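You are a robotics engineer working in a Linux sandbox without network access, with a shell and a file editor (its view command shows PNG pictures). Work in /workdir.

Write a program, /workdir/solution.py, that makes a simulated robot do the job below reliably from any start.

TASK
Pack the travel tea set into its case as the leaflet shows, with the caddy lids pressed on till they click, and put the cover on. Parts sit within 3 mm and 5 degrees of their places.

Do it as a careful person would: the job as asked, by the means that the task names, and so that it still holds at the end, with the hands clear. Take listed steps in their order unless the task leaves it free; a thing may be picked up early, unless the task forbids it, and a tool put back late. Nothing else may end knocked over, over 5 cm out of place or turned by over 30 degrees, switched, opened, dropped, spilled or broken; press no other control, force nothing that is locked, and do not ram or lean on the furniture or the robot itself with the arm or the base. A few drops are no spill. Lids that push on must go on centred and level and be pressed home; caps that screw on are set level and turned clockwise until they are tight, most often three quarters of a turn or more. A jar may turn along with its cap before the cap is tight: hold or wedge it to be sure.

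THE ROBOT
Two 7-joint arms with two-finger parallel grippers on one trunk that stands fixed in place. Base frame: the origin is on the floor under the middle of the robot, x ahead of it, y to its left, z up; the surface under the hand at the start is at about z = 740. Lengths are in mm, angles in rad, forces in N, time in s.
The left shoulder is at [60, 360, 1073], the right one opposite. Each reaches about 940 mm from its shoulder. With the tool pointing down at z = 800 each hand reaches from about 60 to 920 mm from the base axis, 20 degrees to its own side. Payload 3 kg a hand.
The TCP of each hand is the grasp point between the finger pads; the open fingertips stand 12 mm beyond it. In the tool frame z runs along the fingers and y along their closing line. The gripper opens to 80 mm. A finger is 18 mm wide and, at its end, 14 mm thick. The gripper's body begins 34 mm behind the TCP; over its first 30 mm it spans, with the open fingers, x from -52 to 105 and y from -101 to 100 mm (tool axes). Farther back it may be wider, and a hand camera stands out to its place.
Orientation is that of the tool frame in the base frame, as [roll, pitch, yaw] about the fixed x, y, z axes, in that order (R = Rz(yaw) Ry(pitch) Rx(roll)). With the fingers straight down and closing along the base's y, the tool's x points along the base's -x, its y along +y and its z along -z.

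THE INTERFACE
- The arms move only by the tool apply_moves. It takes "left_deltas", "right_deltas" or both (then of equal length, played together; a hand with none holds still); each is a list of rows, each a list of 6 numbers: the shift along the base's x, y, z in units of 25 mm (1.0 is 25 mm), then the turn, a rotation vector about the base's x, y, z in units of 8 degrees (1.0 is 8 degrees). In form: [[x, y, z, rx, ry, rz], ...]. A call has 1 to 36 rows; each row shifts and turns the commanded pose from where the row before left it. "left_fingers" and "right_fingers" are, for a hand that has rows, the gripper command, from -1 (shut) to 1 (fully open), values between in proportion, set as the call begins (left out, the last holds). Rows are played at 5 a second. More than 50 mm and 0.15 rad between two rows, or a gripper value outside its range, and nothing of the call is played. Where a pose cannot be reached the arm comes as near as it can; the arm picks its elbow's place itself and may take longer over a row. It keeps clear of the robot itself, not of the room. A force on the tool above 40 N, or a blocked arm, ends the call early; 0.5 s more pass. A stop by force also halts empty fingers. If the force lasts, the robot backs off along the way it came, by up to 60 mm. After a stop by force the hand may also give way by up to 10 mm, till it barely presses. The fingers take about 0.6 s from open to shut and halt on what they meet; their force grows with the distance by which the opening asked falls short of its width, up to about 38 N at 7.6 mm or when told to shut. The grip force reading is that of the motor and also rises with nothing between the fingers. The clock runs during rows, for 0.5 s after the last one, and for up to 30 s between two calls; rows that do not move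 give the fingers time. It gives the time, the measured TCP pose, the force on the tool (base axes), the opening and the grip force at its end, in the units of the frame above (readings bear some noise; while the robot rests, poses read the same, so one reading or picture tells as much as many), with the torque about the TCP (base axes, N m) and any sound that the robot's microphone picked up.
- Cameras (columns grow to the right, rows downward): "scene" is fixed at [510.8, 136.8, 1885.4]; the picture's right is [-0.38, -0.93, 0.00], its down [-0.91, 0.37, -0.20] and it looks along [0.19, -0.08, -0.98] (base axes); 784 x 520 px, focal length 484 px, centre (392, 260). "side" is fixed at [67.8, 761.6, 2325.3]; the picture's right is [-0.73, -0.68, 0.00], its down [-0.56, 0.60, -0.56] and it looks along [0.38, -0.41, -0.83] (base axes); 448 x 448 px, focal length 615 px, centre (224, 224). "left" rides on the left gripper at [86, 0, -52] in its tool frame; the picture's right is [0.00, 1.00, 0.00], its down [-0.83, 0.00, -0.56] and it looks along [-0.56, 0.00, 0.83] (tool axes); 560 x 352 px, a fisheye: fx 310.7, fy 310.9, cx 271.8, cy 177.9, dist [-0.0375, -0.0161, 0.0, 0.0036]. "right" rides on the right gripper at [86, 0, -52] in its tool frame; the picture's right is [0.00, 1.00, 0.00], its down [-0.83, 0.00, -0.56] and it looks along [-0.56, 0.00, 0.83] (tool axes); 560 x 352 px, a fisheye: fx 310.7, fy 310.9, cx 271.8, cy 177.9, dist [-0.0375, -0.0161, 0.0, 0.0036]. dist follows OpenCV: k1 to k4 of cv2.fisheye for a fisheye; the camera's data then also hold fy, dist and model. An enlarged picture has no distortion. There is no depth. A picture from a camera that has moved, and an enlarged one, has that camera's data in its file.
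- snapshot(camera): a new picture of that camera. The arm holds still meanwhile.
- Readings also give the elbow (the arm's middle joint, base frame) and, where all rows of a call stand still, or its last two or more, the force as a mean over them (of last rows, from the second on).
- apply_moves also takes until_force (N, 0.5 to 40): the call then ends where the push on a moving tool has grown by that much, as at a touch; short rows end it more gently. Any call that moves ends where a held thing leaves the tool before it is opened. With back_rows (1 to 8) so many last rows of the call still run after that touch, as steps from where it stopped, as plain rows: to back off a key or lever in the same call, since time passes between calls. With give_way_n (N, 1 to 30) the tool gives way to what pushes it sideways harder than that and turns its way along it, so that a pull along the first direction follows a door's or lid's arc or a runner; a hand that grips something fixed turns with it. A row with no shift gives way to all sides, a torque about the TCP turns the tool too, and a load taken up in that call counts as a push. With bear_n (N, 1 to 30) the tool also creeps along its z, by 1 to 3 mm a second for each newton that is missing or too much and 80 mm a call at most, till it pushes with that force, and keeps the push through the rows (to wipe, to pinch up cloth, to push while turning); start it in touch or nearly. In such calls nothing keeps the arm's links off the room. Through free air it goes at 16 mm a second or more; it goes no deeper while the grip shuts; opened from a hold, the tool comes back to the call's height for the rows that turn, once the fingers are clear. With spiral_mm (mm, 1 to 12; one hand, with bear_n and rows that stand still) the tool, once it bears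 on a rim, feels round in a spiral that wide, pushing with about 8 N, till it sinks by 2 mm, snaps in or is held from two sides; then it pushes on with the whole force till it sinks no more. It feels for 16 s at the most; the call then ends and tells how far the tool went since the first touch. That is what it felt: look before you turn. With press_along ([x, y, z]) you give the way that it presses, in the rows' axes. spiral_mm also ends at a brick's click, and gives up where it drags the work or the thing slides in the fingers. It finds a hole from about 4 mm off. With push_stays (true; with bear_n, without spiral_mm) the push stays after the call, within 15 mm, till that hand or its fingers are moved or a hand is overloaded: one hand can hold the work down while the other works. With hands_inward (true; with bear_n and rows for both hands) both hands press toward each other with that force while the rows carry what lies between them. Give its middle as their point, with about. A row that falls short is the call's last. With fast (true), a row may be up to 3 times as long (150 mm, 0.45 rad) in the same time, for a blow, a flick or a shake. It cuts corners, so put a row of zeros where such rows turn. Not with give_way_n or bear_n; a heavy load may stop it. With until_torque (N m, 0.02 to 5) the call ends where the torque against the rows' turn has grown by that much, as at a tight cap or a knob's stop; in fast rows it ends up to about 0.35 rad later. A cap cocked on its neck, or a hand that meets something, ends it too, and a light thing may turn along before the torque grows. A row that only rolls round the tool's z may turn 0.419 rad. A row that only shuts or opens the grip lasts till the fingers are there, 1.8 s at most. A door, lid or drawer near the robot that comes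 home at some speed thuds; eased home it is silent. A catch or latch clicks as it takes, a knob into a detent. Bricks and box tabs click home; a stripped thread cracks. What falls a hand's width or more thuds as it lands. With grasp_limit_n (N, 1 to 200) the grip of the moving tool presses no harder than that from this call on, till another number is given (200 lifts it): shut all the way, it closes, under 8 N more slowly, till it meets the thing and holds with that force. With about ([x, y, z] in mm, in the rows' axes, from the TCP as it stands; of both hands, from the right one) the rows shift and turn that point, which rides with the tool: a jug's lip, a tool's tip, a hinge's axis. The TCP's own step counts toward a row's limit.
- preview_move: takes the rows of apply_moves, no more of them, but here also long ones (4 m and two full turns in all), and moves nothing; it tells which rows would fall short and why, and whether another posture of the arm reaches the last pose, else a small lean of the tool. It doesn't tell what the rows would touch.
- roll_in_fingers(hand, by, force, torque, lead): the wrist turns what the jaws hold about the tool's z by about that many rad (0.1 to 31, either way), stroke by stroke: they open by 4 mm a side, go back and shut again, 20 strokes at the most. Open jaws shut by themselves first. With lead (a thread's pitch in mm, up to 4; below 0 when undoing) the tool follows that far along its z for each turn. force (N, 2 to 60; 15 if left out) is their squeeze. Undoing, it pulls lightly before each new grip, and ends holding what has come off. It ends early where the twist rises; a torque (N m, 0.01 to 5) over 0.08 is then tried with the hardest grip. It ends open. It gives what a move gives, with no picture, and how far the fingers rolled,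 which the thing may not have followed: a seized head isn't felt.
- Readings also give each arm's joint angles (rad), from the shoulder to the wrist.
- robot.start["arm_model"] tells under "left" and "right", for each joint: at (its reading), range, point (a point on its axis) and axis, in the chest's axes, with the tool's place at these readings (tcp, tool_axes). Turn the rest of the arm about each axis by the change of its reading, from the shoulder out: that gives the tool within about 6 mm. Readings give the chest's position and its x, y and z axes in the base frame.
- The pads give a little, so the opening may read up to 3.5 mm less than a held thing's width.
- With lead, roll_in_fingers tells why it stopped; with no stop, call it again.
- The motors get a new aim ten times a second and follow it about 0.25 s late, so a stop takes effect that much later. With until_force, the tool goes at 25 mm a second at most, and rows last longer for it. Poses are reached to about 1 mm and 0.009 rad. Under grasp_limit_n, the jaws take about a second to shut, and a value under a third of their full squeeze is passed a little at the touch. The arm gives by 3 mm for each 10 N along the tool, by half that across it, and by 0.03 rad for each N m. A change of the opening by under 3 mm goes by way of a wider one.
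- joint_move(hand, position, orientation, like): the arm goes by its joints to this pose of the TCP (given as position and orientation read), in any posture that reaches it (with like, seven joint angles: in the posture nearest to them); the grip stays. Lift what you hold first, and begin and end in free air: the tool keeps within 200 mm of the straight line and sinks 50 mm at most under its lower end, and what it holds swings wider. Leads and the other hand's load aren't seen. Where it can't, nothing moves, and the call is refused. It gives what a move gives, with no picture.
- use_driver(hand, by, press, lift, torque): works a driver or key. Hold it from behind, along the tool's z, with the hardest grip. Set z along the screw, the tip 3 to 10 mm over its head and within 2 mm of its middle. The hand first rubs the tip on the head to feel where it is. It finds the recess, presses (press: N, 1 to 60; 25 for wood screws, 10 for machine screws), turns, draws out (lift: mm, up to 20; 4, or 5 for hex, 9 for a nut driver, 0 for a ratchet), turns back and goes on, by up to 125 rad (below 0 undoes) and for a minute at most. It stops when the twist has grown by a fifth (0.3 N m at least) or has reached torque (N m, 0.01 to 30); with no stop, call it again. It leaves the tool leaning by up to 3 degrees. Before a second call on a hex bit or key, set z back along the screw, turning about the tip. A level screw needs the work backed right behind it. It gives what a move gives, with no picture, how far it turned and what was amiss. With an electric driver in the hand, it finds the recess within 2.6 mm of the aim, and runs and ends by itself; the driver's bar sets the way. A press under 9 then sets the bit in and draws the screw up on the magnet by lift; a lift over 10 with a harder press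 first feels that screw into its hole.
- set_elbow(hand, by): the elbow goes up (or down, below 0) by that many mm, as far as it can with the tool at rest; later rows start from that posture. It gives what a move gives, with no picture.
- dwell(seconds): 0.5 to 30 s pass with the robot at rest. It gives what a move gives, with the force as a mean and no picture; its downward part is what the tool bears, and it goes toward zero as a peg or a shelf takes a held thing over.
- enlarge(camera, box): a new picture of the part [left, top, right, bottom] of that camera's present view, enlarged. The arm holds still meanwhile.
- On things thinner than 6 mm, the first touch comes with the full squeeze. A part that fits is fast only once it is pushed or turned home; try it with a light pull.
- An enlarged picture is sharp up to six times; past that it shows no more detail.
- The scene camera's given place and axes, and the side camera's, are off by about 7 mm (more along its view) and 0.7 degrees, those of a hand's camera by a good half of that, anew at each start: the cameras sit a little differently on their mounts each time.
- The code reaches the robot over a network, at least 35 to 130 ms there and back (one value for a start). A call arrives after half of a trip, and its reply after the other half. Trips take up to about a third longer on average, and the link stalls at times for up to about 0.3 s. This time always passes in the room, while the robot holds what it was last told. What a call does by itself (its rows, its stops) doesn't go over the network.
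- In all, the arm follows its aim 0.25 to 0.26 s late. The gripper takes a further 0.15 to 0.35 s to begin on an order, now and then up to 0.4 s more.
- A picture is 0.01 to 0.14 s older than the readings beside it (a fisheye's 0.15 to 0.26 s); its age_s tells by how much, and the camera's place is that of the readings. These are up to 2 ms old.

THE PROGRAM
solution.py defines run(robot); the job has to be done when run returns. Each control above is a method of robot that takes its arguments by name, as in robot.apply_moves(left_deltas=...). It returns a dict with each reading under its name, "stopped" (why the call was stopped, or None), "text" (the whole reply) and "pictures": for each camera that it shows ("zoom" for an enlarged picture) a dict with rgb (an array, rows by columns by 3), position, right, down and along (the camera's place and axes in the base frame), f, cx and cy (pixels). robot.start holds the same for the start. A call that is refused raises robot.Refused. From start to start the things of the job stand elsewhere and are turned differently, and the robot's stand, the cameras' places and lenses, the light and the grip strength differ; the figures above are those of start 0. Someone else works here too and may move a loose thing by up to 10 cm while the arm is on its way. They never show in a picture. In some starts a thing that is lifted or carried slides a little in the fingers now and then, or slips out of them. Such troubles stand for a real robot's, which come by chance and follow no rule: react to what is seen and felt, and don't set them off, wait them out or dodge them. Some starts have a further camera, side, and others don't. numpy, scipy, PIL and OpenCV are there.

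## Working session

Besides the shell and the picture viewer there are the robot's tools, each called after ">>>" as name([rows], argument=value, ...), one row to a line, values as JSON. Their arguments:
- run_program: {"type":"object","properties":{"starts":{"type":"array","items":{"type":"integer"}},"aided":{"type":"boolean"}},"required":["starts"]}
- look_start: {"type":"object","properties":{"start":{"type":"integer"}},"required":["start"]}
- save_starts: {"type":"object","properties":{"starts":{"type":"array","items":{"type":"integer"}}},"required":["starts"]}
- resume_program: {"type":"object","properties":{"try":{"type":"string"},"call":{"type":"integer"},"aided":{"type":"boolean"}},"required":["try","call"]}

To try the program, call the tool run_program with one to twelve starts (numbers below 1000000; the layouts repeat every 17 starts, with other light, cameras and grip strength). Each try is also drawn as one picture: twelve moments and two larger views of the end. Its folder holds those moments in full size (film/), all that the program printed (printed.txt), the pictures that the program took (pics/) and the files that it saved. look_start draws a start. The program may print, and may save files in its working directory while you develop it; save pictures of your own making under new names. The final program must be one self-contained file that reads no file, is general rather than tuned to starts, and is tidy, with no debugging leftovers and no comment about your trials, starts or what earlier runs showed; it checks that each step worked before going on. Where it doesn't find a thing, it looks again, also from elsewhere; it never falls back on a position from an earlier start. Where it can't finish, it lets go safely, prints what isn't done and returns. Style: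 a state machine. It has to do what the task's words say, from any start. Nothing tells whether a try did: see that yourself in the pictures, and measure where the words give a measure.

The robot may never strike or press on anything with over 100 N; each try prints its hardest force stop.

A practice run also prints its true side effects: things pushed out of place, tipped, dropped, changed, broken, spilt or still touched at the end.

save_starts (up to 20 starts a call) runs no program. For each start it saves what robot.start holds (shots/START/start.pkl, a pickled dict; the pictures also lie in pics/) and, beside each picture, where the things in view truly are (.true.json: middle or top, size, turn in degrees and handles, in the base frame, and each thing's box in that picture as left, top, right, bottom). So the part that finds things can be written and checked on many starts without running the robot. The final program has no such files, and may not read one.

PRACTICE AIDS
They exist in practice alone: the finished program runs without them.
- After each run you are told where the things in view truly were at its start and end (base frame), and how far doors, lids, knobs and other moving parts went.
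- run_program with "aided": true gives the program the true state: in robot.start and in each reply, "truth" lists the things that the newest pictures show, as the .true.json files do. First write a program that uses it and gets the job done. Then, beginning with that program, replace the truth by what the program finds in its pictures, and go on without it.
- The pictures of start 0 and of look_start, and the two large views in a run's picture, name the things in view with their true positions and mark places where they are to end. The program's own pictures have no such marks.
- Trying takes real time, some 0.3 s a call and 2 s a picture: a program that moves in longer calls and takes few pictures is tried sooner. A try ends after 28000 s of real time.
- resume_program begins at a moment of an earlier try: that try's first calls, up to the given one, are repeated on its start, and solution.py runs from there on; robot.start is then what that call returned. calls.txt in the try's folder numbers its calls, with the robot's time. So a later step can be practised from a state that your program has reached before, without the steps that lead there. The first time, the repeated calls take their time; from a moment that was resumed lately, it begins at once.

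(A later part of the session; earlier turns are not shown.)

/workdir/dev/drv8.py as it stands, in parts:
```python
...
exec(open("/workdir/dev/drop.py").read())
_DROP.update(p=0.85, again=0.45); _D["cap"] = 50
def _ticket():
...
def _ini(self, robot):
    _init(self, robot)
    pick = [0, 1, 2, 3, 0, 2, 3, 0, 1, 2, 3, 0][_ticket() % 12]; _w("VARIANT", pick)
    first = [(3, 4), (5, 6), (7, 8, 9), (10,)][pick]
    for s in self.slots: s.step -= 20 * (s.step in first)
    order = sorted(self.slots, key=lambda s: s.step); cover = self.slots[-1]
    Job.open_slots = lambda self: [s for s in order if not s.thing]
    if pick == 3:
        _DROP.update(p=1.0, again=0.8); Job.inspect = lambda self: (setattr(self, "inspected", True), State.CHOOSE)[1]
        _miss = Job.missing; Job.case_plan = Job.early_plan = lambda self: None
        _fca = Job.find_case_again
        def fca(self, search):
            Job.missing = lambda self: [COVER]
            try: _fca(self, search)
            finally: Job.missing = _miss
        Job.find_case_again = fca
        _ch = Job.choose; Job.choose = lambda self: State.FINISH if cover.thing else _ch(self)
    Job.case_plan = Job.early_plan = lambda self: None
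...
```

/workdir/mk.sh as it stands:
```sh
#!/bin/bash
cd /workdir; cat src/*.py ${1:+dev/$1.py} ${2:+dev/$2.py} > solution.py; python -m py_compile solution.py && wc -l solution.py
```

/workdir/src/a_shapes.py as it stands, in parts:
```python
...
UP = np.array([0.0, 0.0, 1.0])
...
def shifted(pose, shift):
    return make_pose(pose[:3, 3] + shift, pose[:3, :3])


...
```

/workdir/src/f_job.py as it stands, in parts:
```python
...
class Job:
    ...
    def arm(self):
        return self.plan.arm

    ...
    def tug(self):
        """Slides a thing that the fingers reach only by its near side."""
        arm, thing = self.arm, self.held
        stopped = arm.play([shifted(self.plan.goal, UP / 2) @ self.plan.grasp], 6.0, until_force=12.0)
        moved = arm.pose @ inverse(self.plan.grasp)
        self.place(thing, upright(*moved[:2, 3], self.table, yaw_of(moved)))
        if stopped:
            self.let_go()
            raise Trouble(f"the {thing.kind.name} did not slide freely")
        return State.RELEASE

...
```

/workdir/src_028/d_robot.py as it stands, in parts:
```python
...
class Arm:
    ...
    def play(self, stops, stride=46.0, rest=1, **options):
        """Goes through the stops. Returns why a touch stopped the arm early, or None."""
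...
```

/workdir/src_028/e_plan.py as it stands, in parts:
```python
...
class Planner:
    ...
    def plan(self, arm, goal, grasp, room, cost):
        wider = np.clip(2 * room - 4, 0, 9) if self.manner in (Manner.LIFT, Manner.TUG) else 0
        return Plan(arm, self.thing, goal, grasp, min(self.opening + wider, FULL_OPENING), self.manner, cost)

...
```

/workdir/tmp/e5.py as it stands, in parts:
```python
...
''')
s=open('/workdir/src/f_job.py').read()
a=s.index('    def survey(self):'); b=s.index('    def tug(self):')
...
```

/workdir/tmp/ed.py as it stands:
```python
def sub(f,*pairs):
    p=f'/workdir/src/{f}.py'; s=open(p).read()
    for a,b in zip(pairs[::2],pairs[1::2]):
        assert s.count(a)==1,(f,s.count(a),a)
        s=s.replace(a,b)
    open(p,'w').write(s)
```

```bash
cd /workdir && rm -rf src_029 && cp -r src src_029 && cd tmp && cat ed.py && python - <<'E'
from ed import sub
sub("f_job.py", """        stopped = arm.play([shifted(self.plan.goal, UP / 2) @ self.plan.grasp], 6.0, until_force=12.0)
""", """        limit = 20.0 if thing is self.case else 12.0
        stopped = arm.play([shifted(self.plan.goal, UP / 2) @ self.plan.grasp], 6.0, until_force=limit)
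""")
E
cd /workdir; grep -n "limit = " src/f_job.py; cat dev/wrap.py; grep -n -i -E "tug|slide" runs/029_start129/log.txt | head -20
```

```text
def sub(f,*pairs):
    p=f'/workdir/src/{f}.py'; s=open(p).read()
    for a,b in zip(pairs[::2],pairs[1::2]):
        assert s.count(a)==1,(f,s.count(a),a)
        s=s.replace(a,b)
    open(p,'w').write(s)


# ======================= DEV WRAPPER (not part of the final program)
import os, time as _time, pickle as _pickle, traceback as _tb, builtins as _bi
np.set_printoptions(precision=1, suppress=True, linewidth=200)
_log = open("log.txt", "w", buffering=1)
def _w(*a): _bi.print(*a, file=_log)
def print(*a): _w("##", *a)
_D = dict(n=0, truth=None, job=None, fits=0)
_call = Rig.call; _T0 = _time.time()
def _c(self, control, **k):
    if _time.time() - _T0 > _D.get("cap", 95) * 60: raise SystemError("DEV TIME CAP")
    r = _call(self, control, **k); _D["n"] += 1
    if r.get("truth"):
        _D["truth"] = r["truth"]; _open_truth.write(repr((_D["n"], r["truth"])) + "\n")
        if k.get("camera") == "scene" and control == "snapshot":
            for x in r["truth"]:
                c = np.array(x.get("centre", x.get("top", (0, 0, 0))), float); old = _D.setdefault("seen", {}).setdefault(x["name"], [])
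                if _D["n"] > 4 and old and min(norm(c - o) for o in old) > 5 and not (_D["job"] and _D["job"].case and overlaps(Thing(CUP, upright(*c)), [_D["job"].case]) and x["name"] != "tea case"): _w("  TRUTH new place", x["name"], c)
                old.append(c)
    if control not in ("enlarge", "snapshot"):
        for a in self.arms:
            if f"{a.name}_deltas" in k or k.get("hand") == a.name:
                rows = np.array(k.get(f"{a.name}_deltas", np.zeros((1, 6))))
                o = {x: v for x, v in k.items() if "deltas" not in x}
                snd = [l for l in r["text"].split("\n") if "sound" in l.lower() or "heard" in l.lower() or "micro" in l.lower()]
                _w(f"  c{_D['n']} t{r['t']:.1f} {a.name[0]} n{len(rows)} d{rows.sum(0)[:3]*25} -> {a.pose[:3,3]} ytl{a.split(a.pose)[3:]/DEG} F{np.array(a.reading('contact_force'))} w{a.width} g{a.reading('gripper_force')} j{np.round(a.reading('joint angles')[:3],1).tolist()}", o or "", (r["stopped"] or "").replace("stopped in ", "STOP ")[:70], snd or "")
                if "spiral_mm" in k: print("spiral")
                extra = [l for l in r["text"].split("\n") if l.strip() and not l.startswith(("left", "right", "chest", "t:", "truth"))]
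                if extra: _open_text.write(f"--- c{_D['n']} {a.reading('joint angles')}\n" + "\n".join(extra)[:900] + "\n")
                if extra and not r["stopped"] and not snd: _w("    TEXT", " | ".join(extra)[:200])
    for cam, data in r.get("pictures", {}).items(): data["call"] = _D["n"]
    return r
_open_truth = open("truth.txt", "w", buffering=1)
_open_text = open("texts.txt", "w", buffering=1)
Rig.call = _c
_refit = Job.refit
def _rf(self, thing, views, *a, **k):
    before = thing.pose.copy(); others = self.others(thing)
    state = dict(kind=thing.kind.name, pose=before, others=[(o.kind.name, o.pose.copy()) for o in others], args=a, kw=k,
                 views=[(dict(v.data, rgb=cv2.imencode(".png", v.data["rgb"])[1]), v.axes, v.eye, [(b.kind.solids[0].low, b.kind.solids[0].high, b.pose) for b in v.blockers]) for v in views])
    ok = _refit(self, thing, views, *a, **k); d = difference(thing.pose, before); _D["fits"] += 1
    state.update(ok=ok, after=thing.pose.copy()); tag = f"f{_D['fits']:03d}_{_D.get('state','')}_{thing.kind.name.replace(' ','_')}"
    _pickle.dump(state, open(tag + ".pkl", "wb"))
    _w(f"  {tag} c{views[0].data.get('call')} ok={ok} m{thing.match:.2f} at{thing.position} yaw{yaw_of(thing.pose)/DEG:.2f} lean{lean_of(thing.pose)/DEG:.1f} moved{d[:3]} {d[3:]/DEG}")
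    return ok
Job.refit = _rf
_fh = fit_held
def fit_held(thing, view, others, closing):
    before = thing.pose.copy(); v = view
    state = dict(kind=thing.kind.name, pose=before, others=[(o.kind.name, o.pose.copy()) for o in others], closing=closing, ok=True,
                 views=[(dict(v.data, rgb=cv2.imencode(".png", v.data["rgb"])[1]), v.axes, v.eye, [(b.kind.solids[0].low, b.kind.solids[0].high, b.pose) for b in v.blockers])])
    m = _fh(thing, view, others, closing); d = difference(thing.pose, before); _D["fits"] += 1
    state.update(after=thing.pose.copy()); tag = f"f{_D['fits']:03d}_carry_{thing.kind.name.replace(' ','_')}"
    _pickle.dump(state, open(tag + ".pkl", "wb"))
    _w(f"  {tag} c{v.data.get('call')} HELD m{m:.2f} at{thing.position} yaw{yaw_of(thing.pose)/DEG:.2f} lean{lean_of(thing.pose)/DEG:.1f} moved{d[:3]} {d[3:]/DEG}")
    if norm(d[:3]) > 2.5 or norm(d[3:]) > 2.5 * DEG or m < 0.55: print("held", tag, f"m{m:.2f}", d[:3], d[3:] / DEG)
    return m
_ff = find_fallen
def find_fallen(kind, site, views, known, table, places):
    t0 = _time.process_time(); r = _ff(kind, site, views, known, table, places); tag = f"e{_D['n']:03d}_{kind.name.replace(' ','_')}"
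    _pickle.dump(dict(kind=kind.name, site=site, table=table, places=places, others=[(o.kind.name, o.pose.copy()) for o in known], pose=r and r.pose.copy(), truth=_D["truth"],
        views=[(dict(v.data, rgb=cv2.imencode(".png", v.data["rgb"])[1]), v.axes, v.eye, [(b.kind.solids[0].low, b.kind.solids[0].high, b.pose) for b in v.blockers]) for v in views]), open(tag + ".pkl", "wb"))
    _w(f"  FOUND {tag} site{site} ->", r and f"{r.middle} lean{lean_of(r.pose)/DEG:.0f} m{r.match:.2f}", f"cpu{_time.process_time()-t0:.0f}"); return r
_fc = find_cover
def find_cover(search):
    r = _fc(search); _w("  FOUND cover", r and f"{r.middle} yaw{yaw_of(r.pose)/DEG:.1f} lean{lean_of(r.pose)/DEG:.1f} m{r.match:.2f}"); return r
def _dump(self, name):
    if self.case: _pickle.dump(dict(table=self.table, top=self.table_top, mounts=self.rig.mounts, case=self.case.pose, loose=[(t.kind.name, t.pose) for t in self.loose],
        packed=[s.thing.pose if s.thing else None for s in self.slots]), open(f"s{_D['n']:03d}_{name}.pkl", "wb"))
_pan = Rig.panorama
def _pn(self, *a, **k):
    v = _pan(self, *a, **k); _pickle.dump((dict(v.data, rgb=cv2.imencode(".png", v.data["rgb"])[1]), self.mounts["scene"]), open(f"p{_D['n']:03d}.pkl", "wb")); return v
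Rig.panorama = _pn
def _state(name):
    f = getattr(Job, name)
    def g(self):
        _D["state"] = name; _D["job"] = self; t = _time.process_time()
        _w(f"{name.upper()} {self.slot.name if self.slot else ''}")
        if name == "grasp" and _D["truth"] and not os.environ.get("NOSNAP"): self.rig.call("snapshot", camera="scene")
        if name == "survey" or name == "recover": _dump(self, name)
        r = f(self)
        if name == "choose" and self.plan and r is not State.FINISH:
            _w(f"  plan {self.plan.arm.name} {self.plan.thing.kind.name} at{self.plan.thing.position} to{self.plan.goal[:3,3]} lean{lean_of(self.plan.thing.pose)/DEG:.0f}>{lean_of(self.plan.goal)/DEG:.0f} cost{self.plan.cost:.1f} {self.plan.manner.name} grasp{self.plan.grasp[:3,3]} open{self.plan.opening} cpu{_time.process_time()-t:.1f}")
        if name == "calibrate": _w("  case", self.case.position.round(2).tolist(), yaw_of(self.case.pose)/DEG, {k: np.r_[v[:3], v[3:]/DEG].round(2).tolist() for k, v in self.rig.mounts.items()})
        if name == "survey": _w("  " + "; ".join(f"{t.kind.name} {t.position} {yaw_of(t.pose)/DEG:.0f} m{t.match:.2f}" for t in self.loose))
        if name in ("verify", "inspect"): _dump(self, name)
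        if name == "verify" and self.slot:
            m = inverse(self.case.pose @ upright(*self.slot.place)) @ self.plan.thing.pose
            print(self.slot.name, m[:3, 3], round(lean_of(m) / DEG, 1), round(yaw_of(m) / DEG, 1), f"m{self.plan.thing.match:.2f}", "" if self.slot.thing else "CORRECT")
        if name == "inspect": print("inspect", self.inspected, [f"{s.name[:9]} {self.misfit(s, s.thing):.2f}" for s in self.topmost()])
        if name == "locate": _w("  LOCATED missing", [k.name for k in self.missing()], "odd", [(t.kind.name, t.position, round(lean_of(t.pose)/DEG)) for t in self.loose if not self.stands_on_table(t)])
        return r
    setattr(Job, name, g)
for _s in State:
    if _s is not State.DONE: _state(_s.name.lower())
def run(robot):
    _pickle.dump({k: v for k, v in robot.start.items()}, open("start.pkl", "wb"))
    try: Job(robot).run()
    except Exception:
        _w(_tb.format_exc()); _bi.print(_tb.format_exc()[-700:])
46:  plan right case at[845.  -76.4 740.2] to[785.  -76.4 740.2] lean0>0 cost0.7 TUG grasp[  1.  -56.4  37.1] open49.0 cpu0.2
57:TUG 
61:## tug: the case did not slide freely
70:  plan right case at[837.  -76.2 740.2] to[787.  -76.2 740.2] lean0>0 cost0.6 TUG grasp[  1. -56.  36.] open49.0 cpu0.1
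80:TUG 
84:## tug: the case did not slide freely
93:  plan right case at[814.3 -75.6 740.2] to[784.3 -75.6 740.2] lean0>0 cost0.5 TUG grasp[  1. -56.  36.] open49.0 cpu0.2
103:TUG Traceback (most recent call last):
  File "<stdin>", line 2, in <module>
  File "/workdir/tmp/ed.py", line 2, in sub
    p=f'/workdir/src/{f}.py'; s=open(p).read()
                                ~~~~^^^
FileNotFoundError: [Errno 2] No such file or directory: '/workdir/src/f_job.py.py'
```

```bash
cd /workdir/tmp && python - <<'E'
from ed import sub
sub("f_job", """        stopped = arm.play([shifted(self.plan.goal, UP / 2) @ self.plan.grasp], 6.0, until_force=12.0)
""", """        limit = 20.0 if thing is self.case else 12.0
        stopped = arm.play([shifted(self.plan.goal, UP / 2) @ self.plan.grasp], 6.0, until_force=limit)
""")
E
cd /workdir; grep -n "limit = " src/f_job.py; sed -n 46,112p runs/029_start129/log.txt | cut -c1-230
```

```text
599:        limit = 20.0 if thing is self.case else 12.0
  plan right case at[845.  -76.4 740.2] to[785.  -76.4 740.2] lean0>0 cost0.7 TUG grasp[  1.  -56.4  37.1] open49.0 cpu0.2
APPROACH 
  c62 t201.8 r n1 d[0. 0. 0.] -> [ 700.3 -359.1 1002.7] ytl[-0.2  0.3 -0.3] F[-1.1 -0.4 -0.1] w79.9 g0.0 j[0.0, 0.3, -0.0] {'hand': 'right', 'position': [700.2, -359.9, 1003.0], 'like': [0.0, 0.0, 0.0, 2.2, 0.0, 0.9, 0.0], 'orient
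  c63 t205.9 r n14 d[  88.3  283.1 -181.5] -> [789.1 -76.6 822. ] ytl[-1.2 -8.2  0.3] F[ 0.6 -0.1 -0.5] w49.0 g0.0 j[0.4, 1.0, 0.0] {'right_fingers': 0.2250000000000001}  
  f002_approach_case c64 ok=True m0.95 at[844.8 -76.2 740.2] yaw-91.40 lean0.0 moved[-0.2  0.1  0. ] [ 0. -0. -0.]
GRASP 
  c65 t207.5 r n2 d[ -0.7   0.7 -29.8] -> [787.5 -75.6 791.7] ytl[-1.3 -7.9 -0. ] F[ 0.7 -0.1 -0.5] w49.0 g0.0 j[0.4, 1.0, 0.0]   
  c66 t208.6 r n2 d[ 0.9 -0.3  0.5] -> [788.8 -75.8 791.4] ytl[-1.3 -7.9 -0. ] F[-0.1 -0.5  0. ] w49.0 g0.1 j[0.4, 1.1, 0.0]   
  c67 t210.0 r n4 d[ -0.4  -0.1 -14. ] -> [788.4 -76.5 778.6] ytl[-1.3 -7.9 -0. ] F[ 0.2  0.2 -0.2] w49.0 g0.0 j[0.4, 1.1, 0.0] {'until_force': 7.0}  
  c68 t211.1 r n2 d[-0.   0.6 -1.2] -> [788.5 -76.6 777.2] ytl[-1.3 -7.9 -0. ] F[0.  0.6 0.2] w49.0 g0.0 j[0.4, 1.1, 0.0]   
  c69 t213.3 r n6 d[0. 0. 0.] -> [788.2 -76.1 777.4] ytl[-1.2 -7.8 -0. ] F[ 3.  -1.8  0.3] w21.8 g28.2 j[0.4, 1.1, 0.0] {'grasp_limit_n': 30.0, 'right_fingers': -1.0}  
TUG 
  c70 t214.7 r n14 d[-59.5  -0.6   0.3] -> [780.1 -75.6 777.9] ytl[-1.4 -7.3  0.2] F[-5.5 -2.2  2.3] w21.8 g27.6 j[0.4, 1.1, 0.0] {'until_force': 12.0} STOP row 4 (right hand): the force on the tool changed by as much as w 
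  c71 t217.0 r n4 d[0. 0. 0.] -> [780.1 -75.7 778. ] ytl[-1.4 -7.3  0.2] F[0.1 0.9 0.2] w39.7 g0.1 j[0.4, 1.1, 0.0] {'right_fingers': 0.0}  
  c72 t218.7 r n5 d[ 0.   0.  43.2] -> [781.6 -76.3 820.6] ytl[-1.4 -8.   0.2] F[-0.9  0.1 -0.1] w39.7 g0.1 j[0.4, 1.0, 0.0]   
## tug: the case did not slide freely
RECOVER 
  c73 t220.3 r n5 d[ 0.  0. 60.] -> [781.8 -76.3 880.4] ytl[-1.4 -8.   0.2] F[-0.6  0.2  0.1] w39.7 g0.1 j[0.4, 0.9, 0.0]   
SURVEY 
  c74 t222.9 r n10 d[ -81.6 -283.6  122.6] -> [ 701.8 -357.9 1002.4] ytl[-0.1 -0.4  0. ] F[0.2 1.3 0. ] w79.9 g0.0 j[0.0, 0.3, -0.0] {'right_fingers': 1.0}  
  c75 t225.3 r n1 d[0. 0. 0.] -> [ 410.1 -430.1 1033.3] ytl[-0.  -0.2 -0. ] F[-0.2  0.9 -0.1] w79.9 g0.1 j[-0.1, -0.6, -0.1] {'hand': 'right', 'position': [410.2, -429.9, 1033.0], 'like': [0.0, 0.0, 0.0, 2.2, 0.0, 0.9, 0.0], 'orie
  f003_survey_case cNone ok=True m1.00 at[837.  -76.2 740.2] yaw-91.65 lean0.0 moved[ 0.9 -1.  -0. ] [-0.   0.  -0.1]
  cover [913.9 241.3 740.2] 89 m0.91; teapot [ 921.4 -313.9  740.2] -70 m0.92; pitcher [ 812.  -341.8  740.2] -62 m0.83; scoop [ 678.9 -474.5  740.2] 26 m0.86; strainer [ 813.8 -472.7  740.2] -0 m0.82; infuser [ 899.8 -437.8  740.
CHOOSE 
  plan right case at[837.  -76.2 740.2] to[787.  -76.2 740.2] lean0>0 cost0.6 TUG grasp[  1. -56.  36.] open49.0 cpu0.1
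APPROACH 
  c82 t242.6 r n1 d[0. 0. 0.] -> [ 700.7 -359.9 1003.1] ytl[-0.1  0.2  0. ] F[ 0.9 -0.7 -0.2] w79.9 g0.0 j[-0.0, 0.3, 0.0] {'hand': 'right', 'position': [700.2, -359.9, 1003.0], 'like': [0.0, 0.0, 0.0, 2.2, 0.0, 0.9, 0.0], 'orient
  c83 t246.7 r n14 d[  80.2  284.3 -181.9] -> [780.2 -75.2 821.5] ytl[-1.5 -0.1 -0. ] F[ 0.1 -0.4 -0.9] w48.7 g0.0 j[0.3, 1.1, 0.1] {'right_fingers': 0.2250000000000001}  
  f004_approach_case c84 ok=True m0.94 at[837.  -76.3 740.2] yaw-91.66 lean0.0 moved[ 0.  -0.1  0. ] [ 0. -0. -0.]
GRASP 
  c85 t248.4 r n2 d[  0.8  -0.5 -29.3] -> [780.7 -76.3 792. ] ytl[-1.5 -0.1 -0. ] F[ 0.2  0.1 -0.4] w48.7 g0.0 j[0.3, 1.1, 0.1]   
  c86 t249.9 r n4 d[  0.3   0.6 -15.8] -> [780.4 -76.4 776.8] ytl[-2.  -0.1  0. ] F[-0.2  0.1  0.1] w48.7 g0.1 j[0.3, 1.1, 0.1] {'until_force': 7.0}  
  c87 t250.9 r n2 d[ 0.6  0.7 -0.6] -> [781.2 -75.7 776.1] ytl[-2.  -0.1  0. ] F[-1.2  0.   0.3] w48.7 g0.1 j[0.3, 1.1, 0.1]   
  c88 t253.4 r n6 d[0. 0. 0.] -> [781.1 -75.8 775.9] ytl[-1.6  0.  -0. ] F[ 0.2 -0.3 -0.3] w21.5 g28.1 j[0.3, 1.1, 0.1] {'grasp_limit_n': 30.0, 'right_fingers': -1.0}  
TUG 
  c89 t255.5 r n12 d[-49.9   0.2   0.7] -> [758.2 -74.4 775.5] ytl[-2.2  0.1 -0. ] F[-7.1 -2.7  0.8] w21.5 g28.0 j[0.3, 1.1, 0.1] {'until_force': 12.0} STOP row 7 (right hand): the force on the tool changed by as much as w 
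  c90 t257.7 r n4 d[0. 0. 0.] -> [758.2 -74.4 775.5] ytl[-2.2  0.1 -0. ] F[-0.1  0.   0.4] w39.6 g0.1 j[0.3, 1.1, 0.1] {'right_fingers': 0.0}  
  c91 t259.4 r n5 d[ 0.   0.  45.7] -> [760.4 -75.6 821.6] ytl[-2.2  0.1 -0. ] F[ 0.2  0.  -0.5] w39.6 g0.2 j[0.3, 1.0, 0.1]   
## tug: the case did not slide freely
RECOVER 
  c92 t261.1 r n5 d[ 0.  0. 60.] -> [761.6 -74.9 881.8] ytl[-2.2  0.1 -0. ] F[-0.6 -0.6  0.2] w39.6 g0.0 j[0.3, 0.9, 0.1]   
SURVEY 
  c93 t263.7 r n10 d[ -61.4 -285.   121.2] -> [ 698.4 -359.8 1002.8] ytl[ 0.3 -0.1  0.4] F[-0.2  0.8  1.4] w79.3 g0.1 j[0.0, 0.3, -0.0] {'right_fingers': 1.0}  
  c94 t266.0 r n1 d[0. 0. 0.] -> [ 409.3 -430.1 1032.9] ytl[-0.2 -0.3  0.1] F[0.  0.3 1.2] w79.3 g0.2 j[-0.1, -0.6, -0.1] {'hand': 'right', 'position': [410.2, -429.9, 1033.0], 'like': [0.0, 0.0, 0.0, 2.2, 0.0, 0.9, 0.0], 'orienta
  f005_survey_case cNone ok=True m1.00 at[814.3 -75.6 740.2] yaw-92.41 lean0.0 moved[ 0.5 -0.4 -0. ] [-0.   0.  -0.6]
  cover [913.9 241.3 740.2] 89 m0.91; teapot [ 921.4 -313.9  740.2] -70 m0.91; scoop [ 678.9 -474.5  740.2] 26 m0.86; pitcher [ 812.  -341.8  740.2] -62 m0.82; strainer [ 813.8 -472.7  740.2] -0 m0.82; infuser [ 899.8 -437.8  740.
CHOOSE 
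  plan right case at[814.3 -75.6 740.2] to[784.3 -75.6 740.2] lean0>0 cost0.5 TUG grasp[  1. -56.  36.] open49.0 cpu0.2
APPROACH 
  c101 t284.7 r n1 d[0. 0. 0.] -> [ 700.4 -359.5 1002.9] ytl[ 0.2  0.2 -0. ] F[ 0.2 -0.3  0.3] w79.3 g0.1 j[-0.0, 0.3, 0.0] {'hand': 'right', 'position': [700.2, -359.9, 1003.0], 'like': [0.0, 0.0, 0.0, 2.2, 0.0, 0.9, 0.0], 'orien
  c102 t288.7 r n14 d[  58.   285.2 -181.7] -> [757.6 -75.2 821. ] ytl[-2.4 -0.2  0.1] F[ 0.6  0.  -0.9] w48.4 g0.0 j[0.4, 1.0, 0.0] {'right_fingers': 0.2250000000000001}  
  f006_approach_case c103 ok=True m0.96 at[814.1 -75.7 740.2] yaw-92.39 lean0.0 moved[-0.3 -0.1 -0. ] [ 0. -0.  0.]
GRASP 
  c104 t290.4 r n2 d[  0.5   0.8 -28.8] -> [759.4 -75.4 791.6] ytl[-2.4 -0.2  0.1] F[-0.1 -0.5  0.2] w48.4 g0.1 j[0.4, 1.0, 0.0]   
  c105 t291.4 r n2 d[-1.3  1.   0.6] -> [758.2 -73.8 793. ] ytl[-2.4 -0.2  0.1] F[ 0.7 -0.3 -0.2] w48.4 g0.1 j[0.4, 1.0, 0.0]   
  c106 t292.9 r n4 d[ -0.1  -0.6 -16.8] -> [758.2 -73.9 775.4] ytl[-2.4  0.2 -0.2] F[-0.8 -0.9  0.4] w48.4 g0.1 j[0.4, 1.1, 0.0] {'until_force': 7.0}  
  c107 t295.3 r n6 d[0. 0. 0.] -> [758.2 -74.3 775.5] ytl[-2.3  0.2 -0.2] F[-1.7 -1.1  1.1] w21.4 g28.0 j[0.4, 1.1, 0.0] {'grasp_limit_n': 30.0, 'right_fingers': -1.0}  
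TUG 
  c108 t297.6 r n8 d[-29.7   0.5   0.4] -> [728.5 -73.1 775.7] ytl[-2.6  0.  -0.1] F[ 4.1 -0.4 -0.3] w21.4 g27.9 j[0.4, 1.0, 0.0] {'until_force': 12.0}  
RELEASE 
  c109 t299.4 r n4 d[0. 0. 0.] -> [728.2 -73.  776.1] ytl[-2.6  0.  -0.1] F[-0.2  0.  -0.6] w39.3 g0.1 j[0.4, 0.9, 0.0] {'right_fingers': 0.0}  
  c110 t301.1 r n5 d[ 0.   0.  45.1] -> [728.1 -72.8 820.7] ytl[-2.6  0.  -0.1] F[-0.3  0.3 -0.3] w39.3 g0.1 j[0.4, 0.9, 0.0]   
VERIFY 
  f007_verify_case c111 ok=True m0.99 at[784.2 -74.4 740.2] yaw-92.78 lean0.0 moved[-0.3  0.6 -0. ] [ 0.  -0.  -0.2]
CHOOSE 
  plan right scoop at[ 678.9 -474.5  740.2] to[780.6 -44.2 769.2] lean0>0 cost0.8 LIFT grasp[-0.4  0.  24.1] open42.0 cpu0.2
APPROACH scoop
```

```bash
cd /workdir && sed -i 's/\[0, 1, 2, 3, 0, 2, 3, 0, 1, 2, 3, 0\]/[3, 1, 3, 1, 2, 3, 1, 0, 3, 1, 2, 3]/; s/_D\["cap"\] = 50/_D["cap"] = 40/' dev/drv8.py && rm -rf tmp/tickets && mkdir tmp/tickets && ./mk.sh wrap drv8
```

```text
2418 solution.py
```

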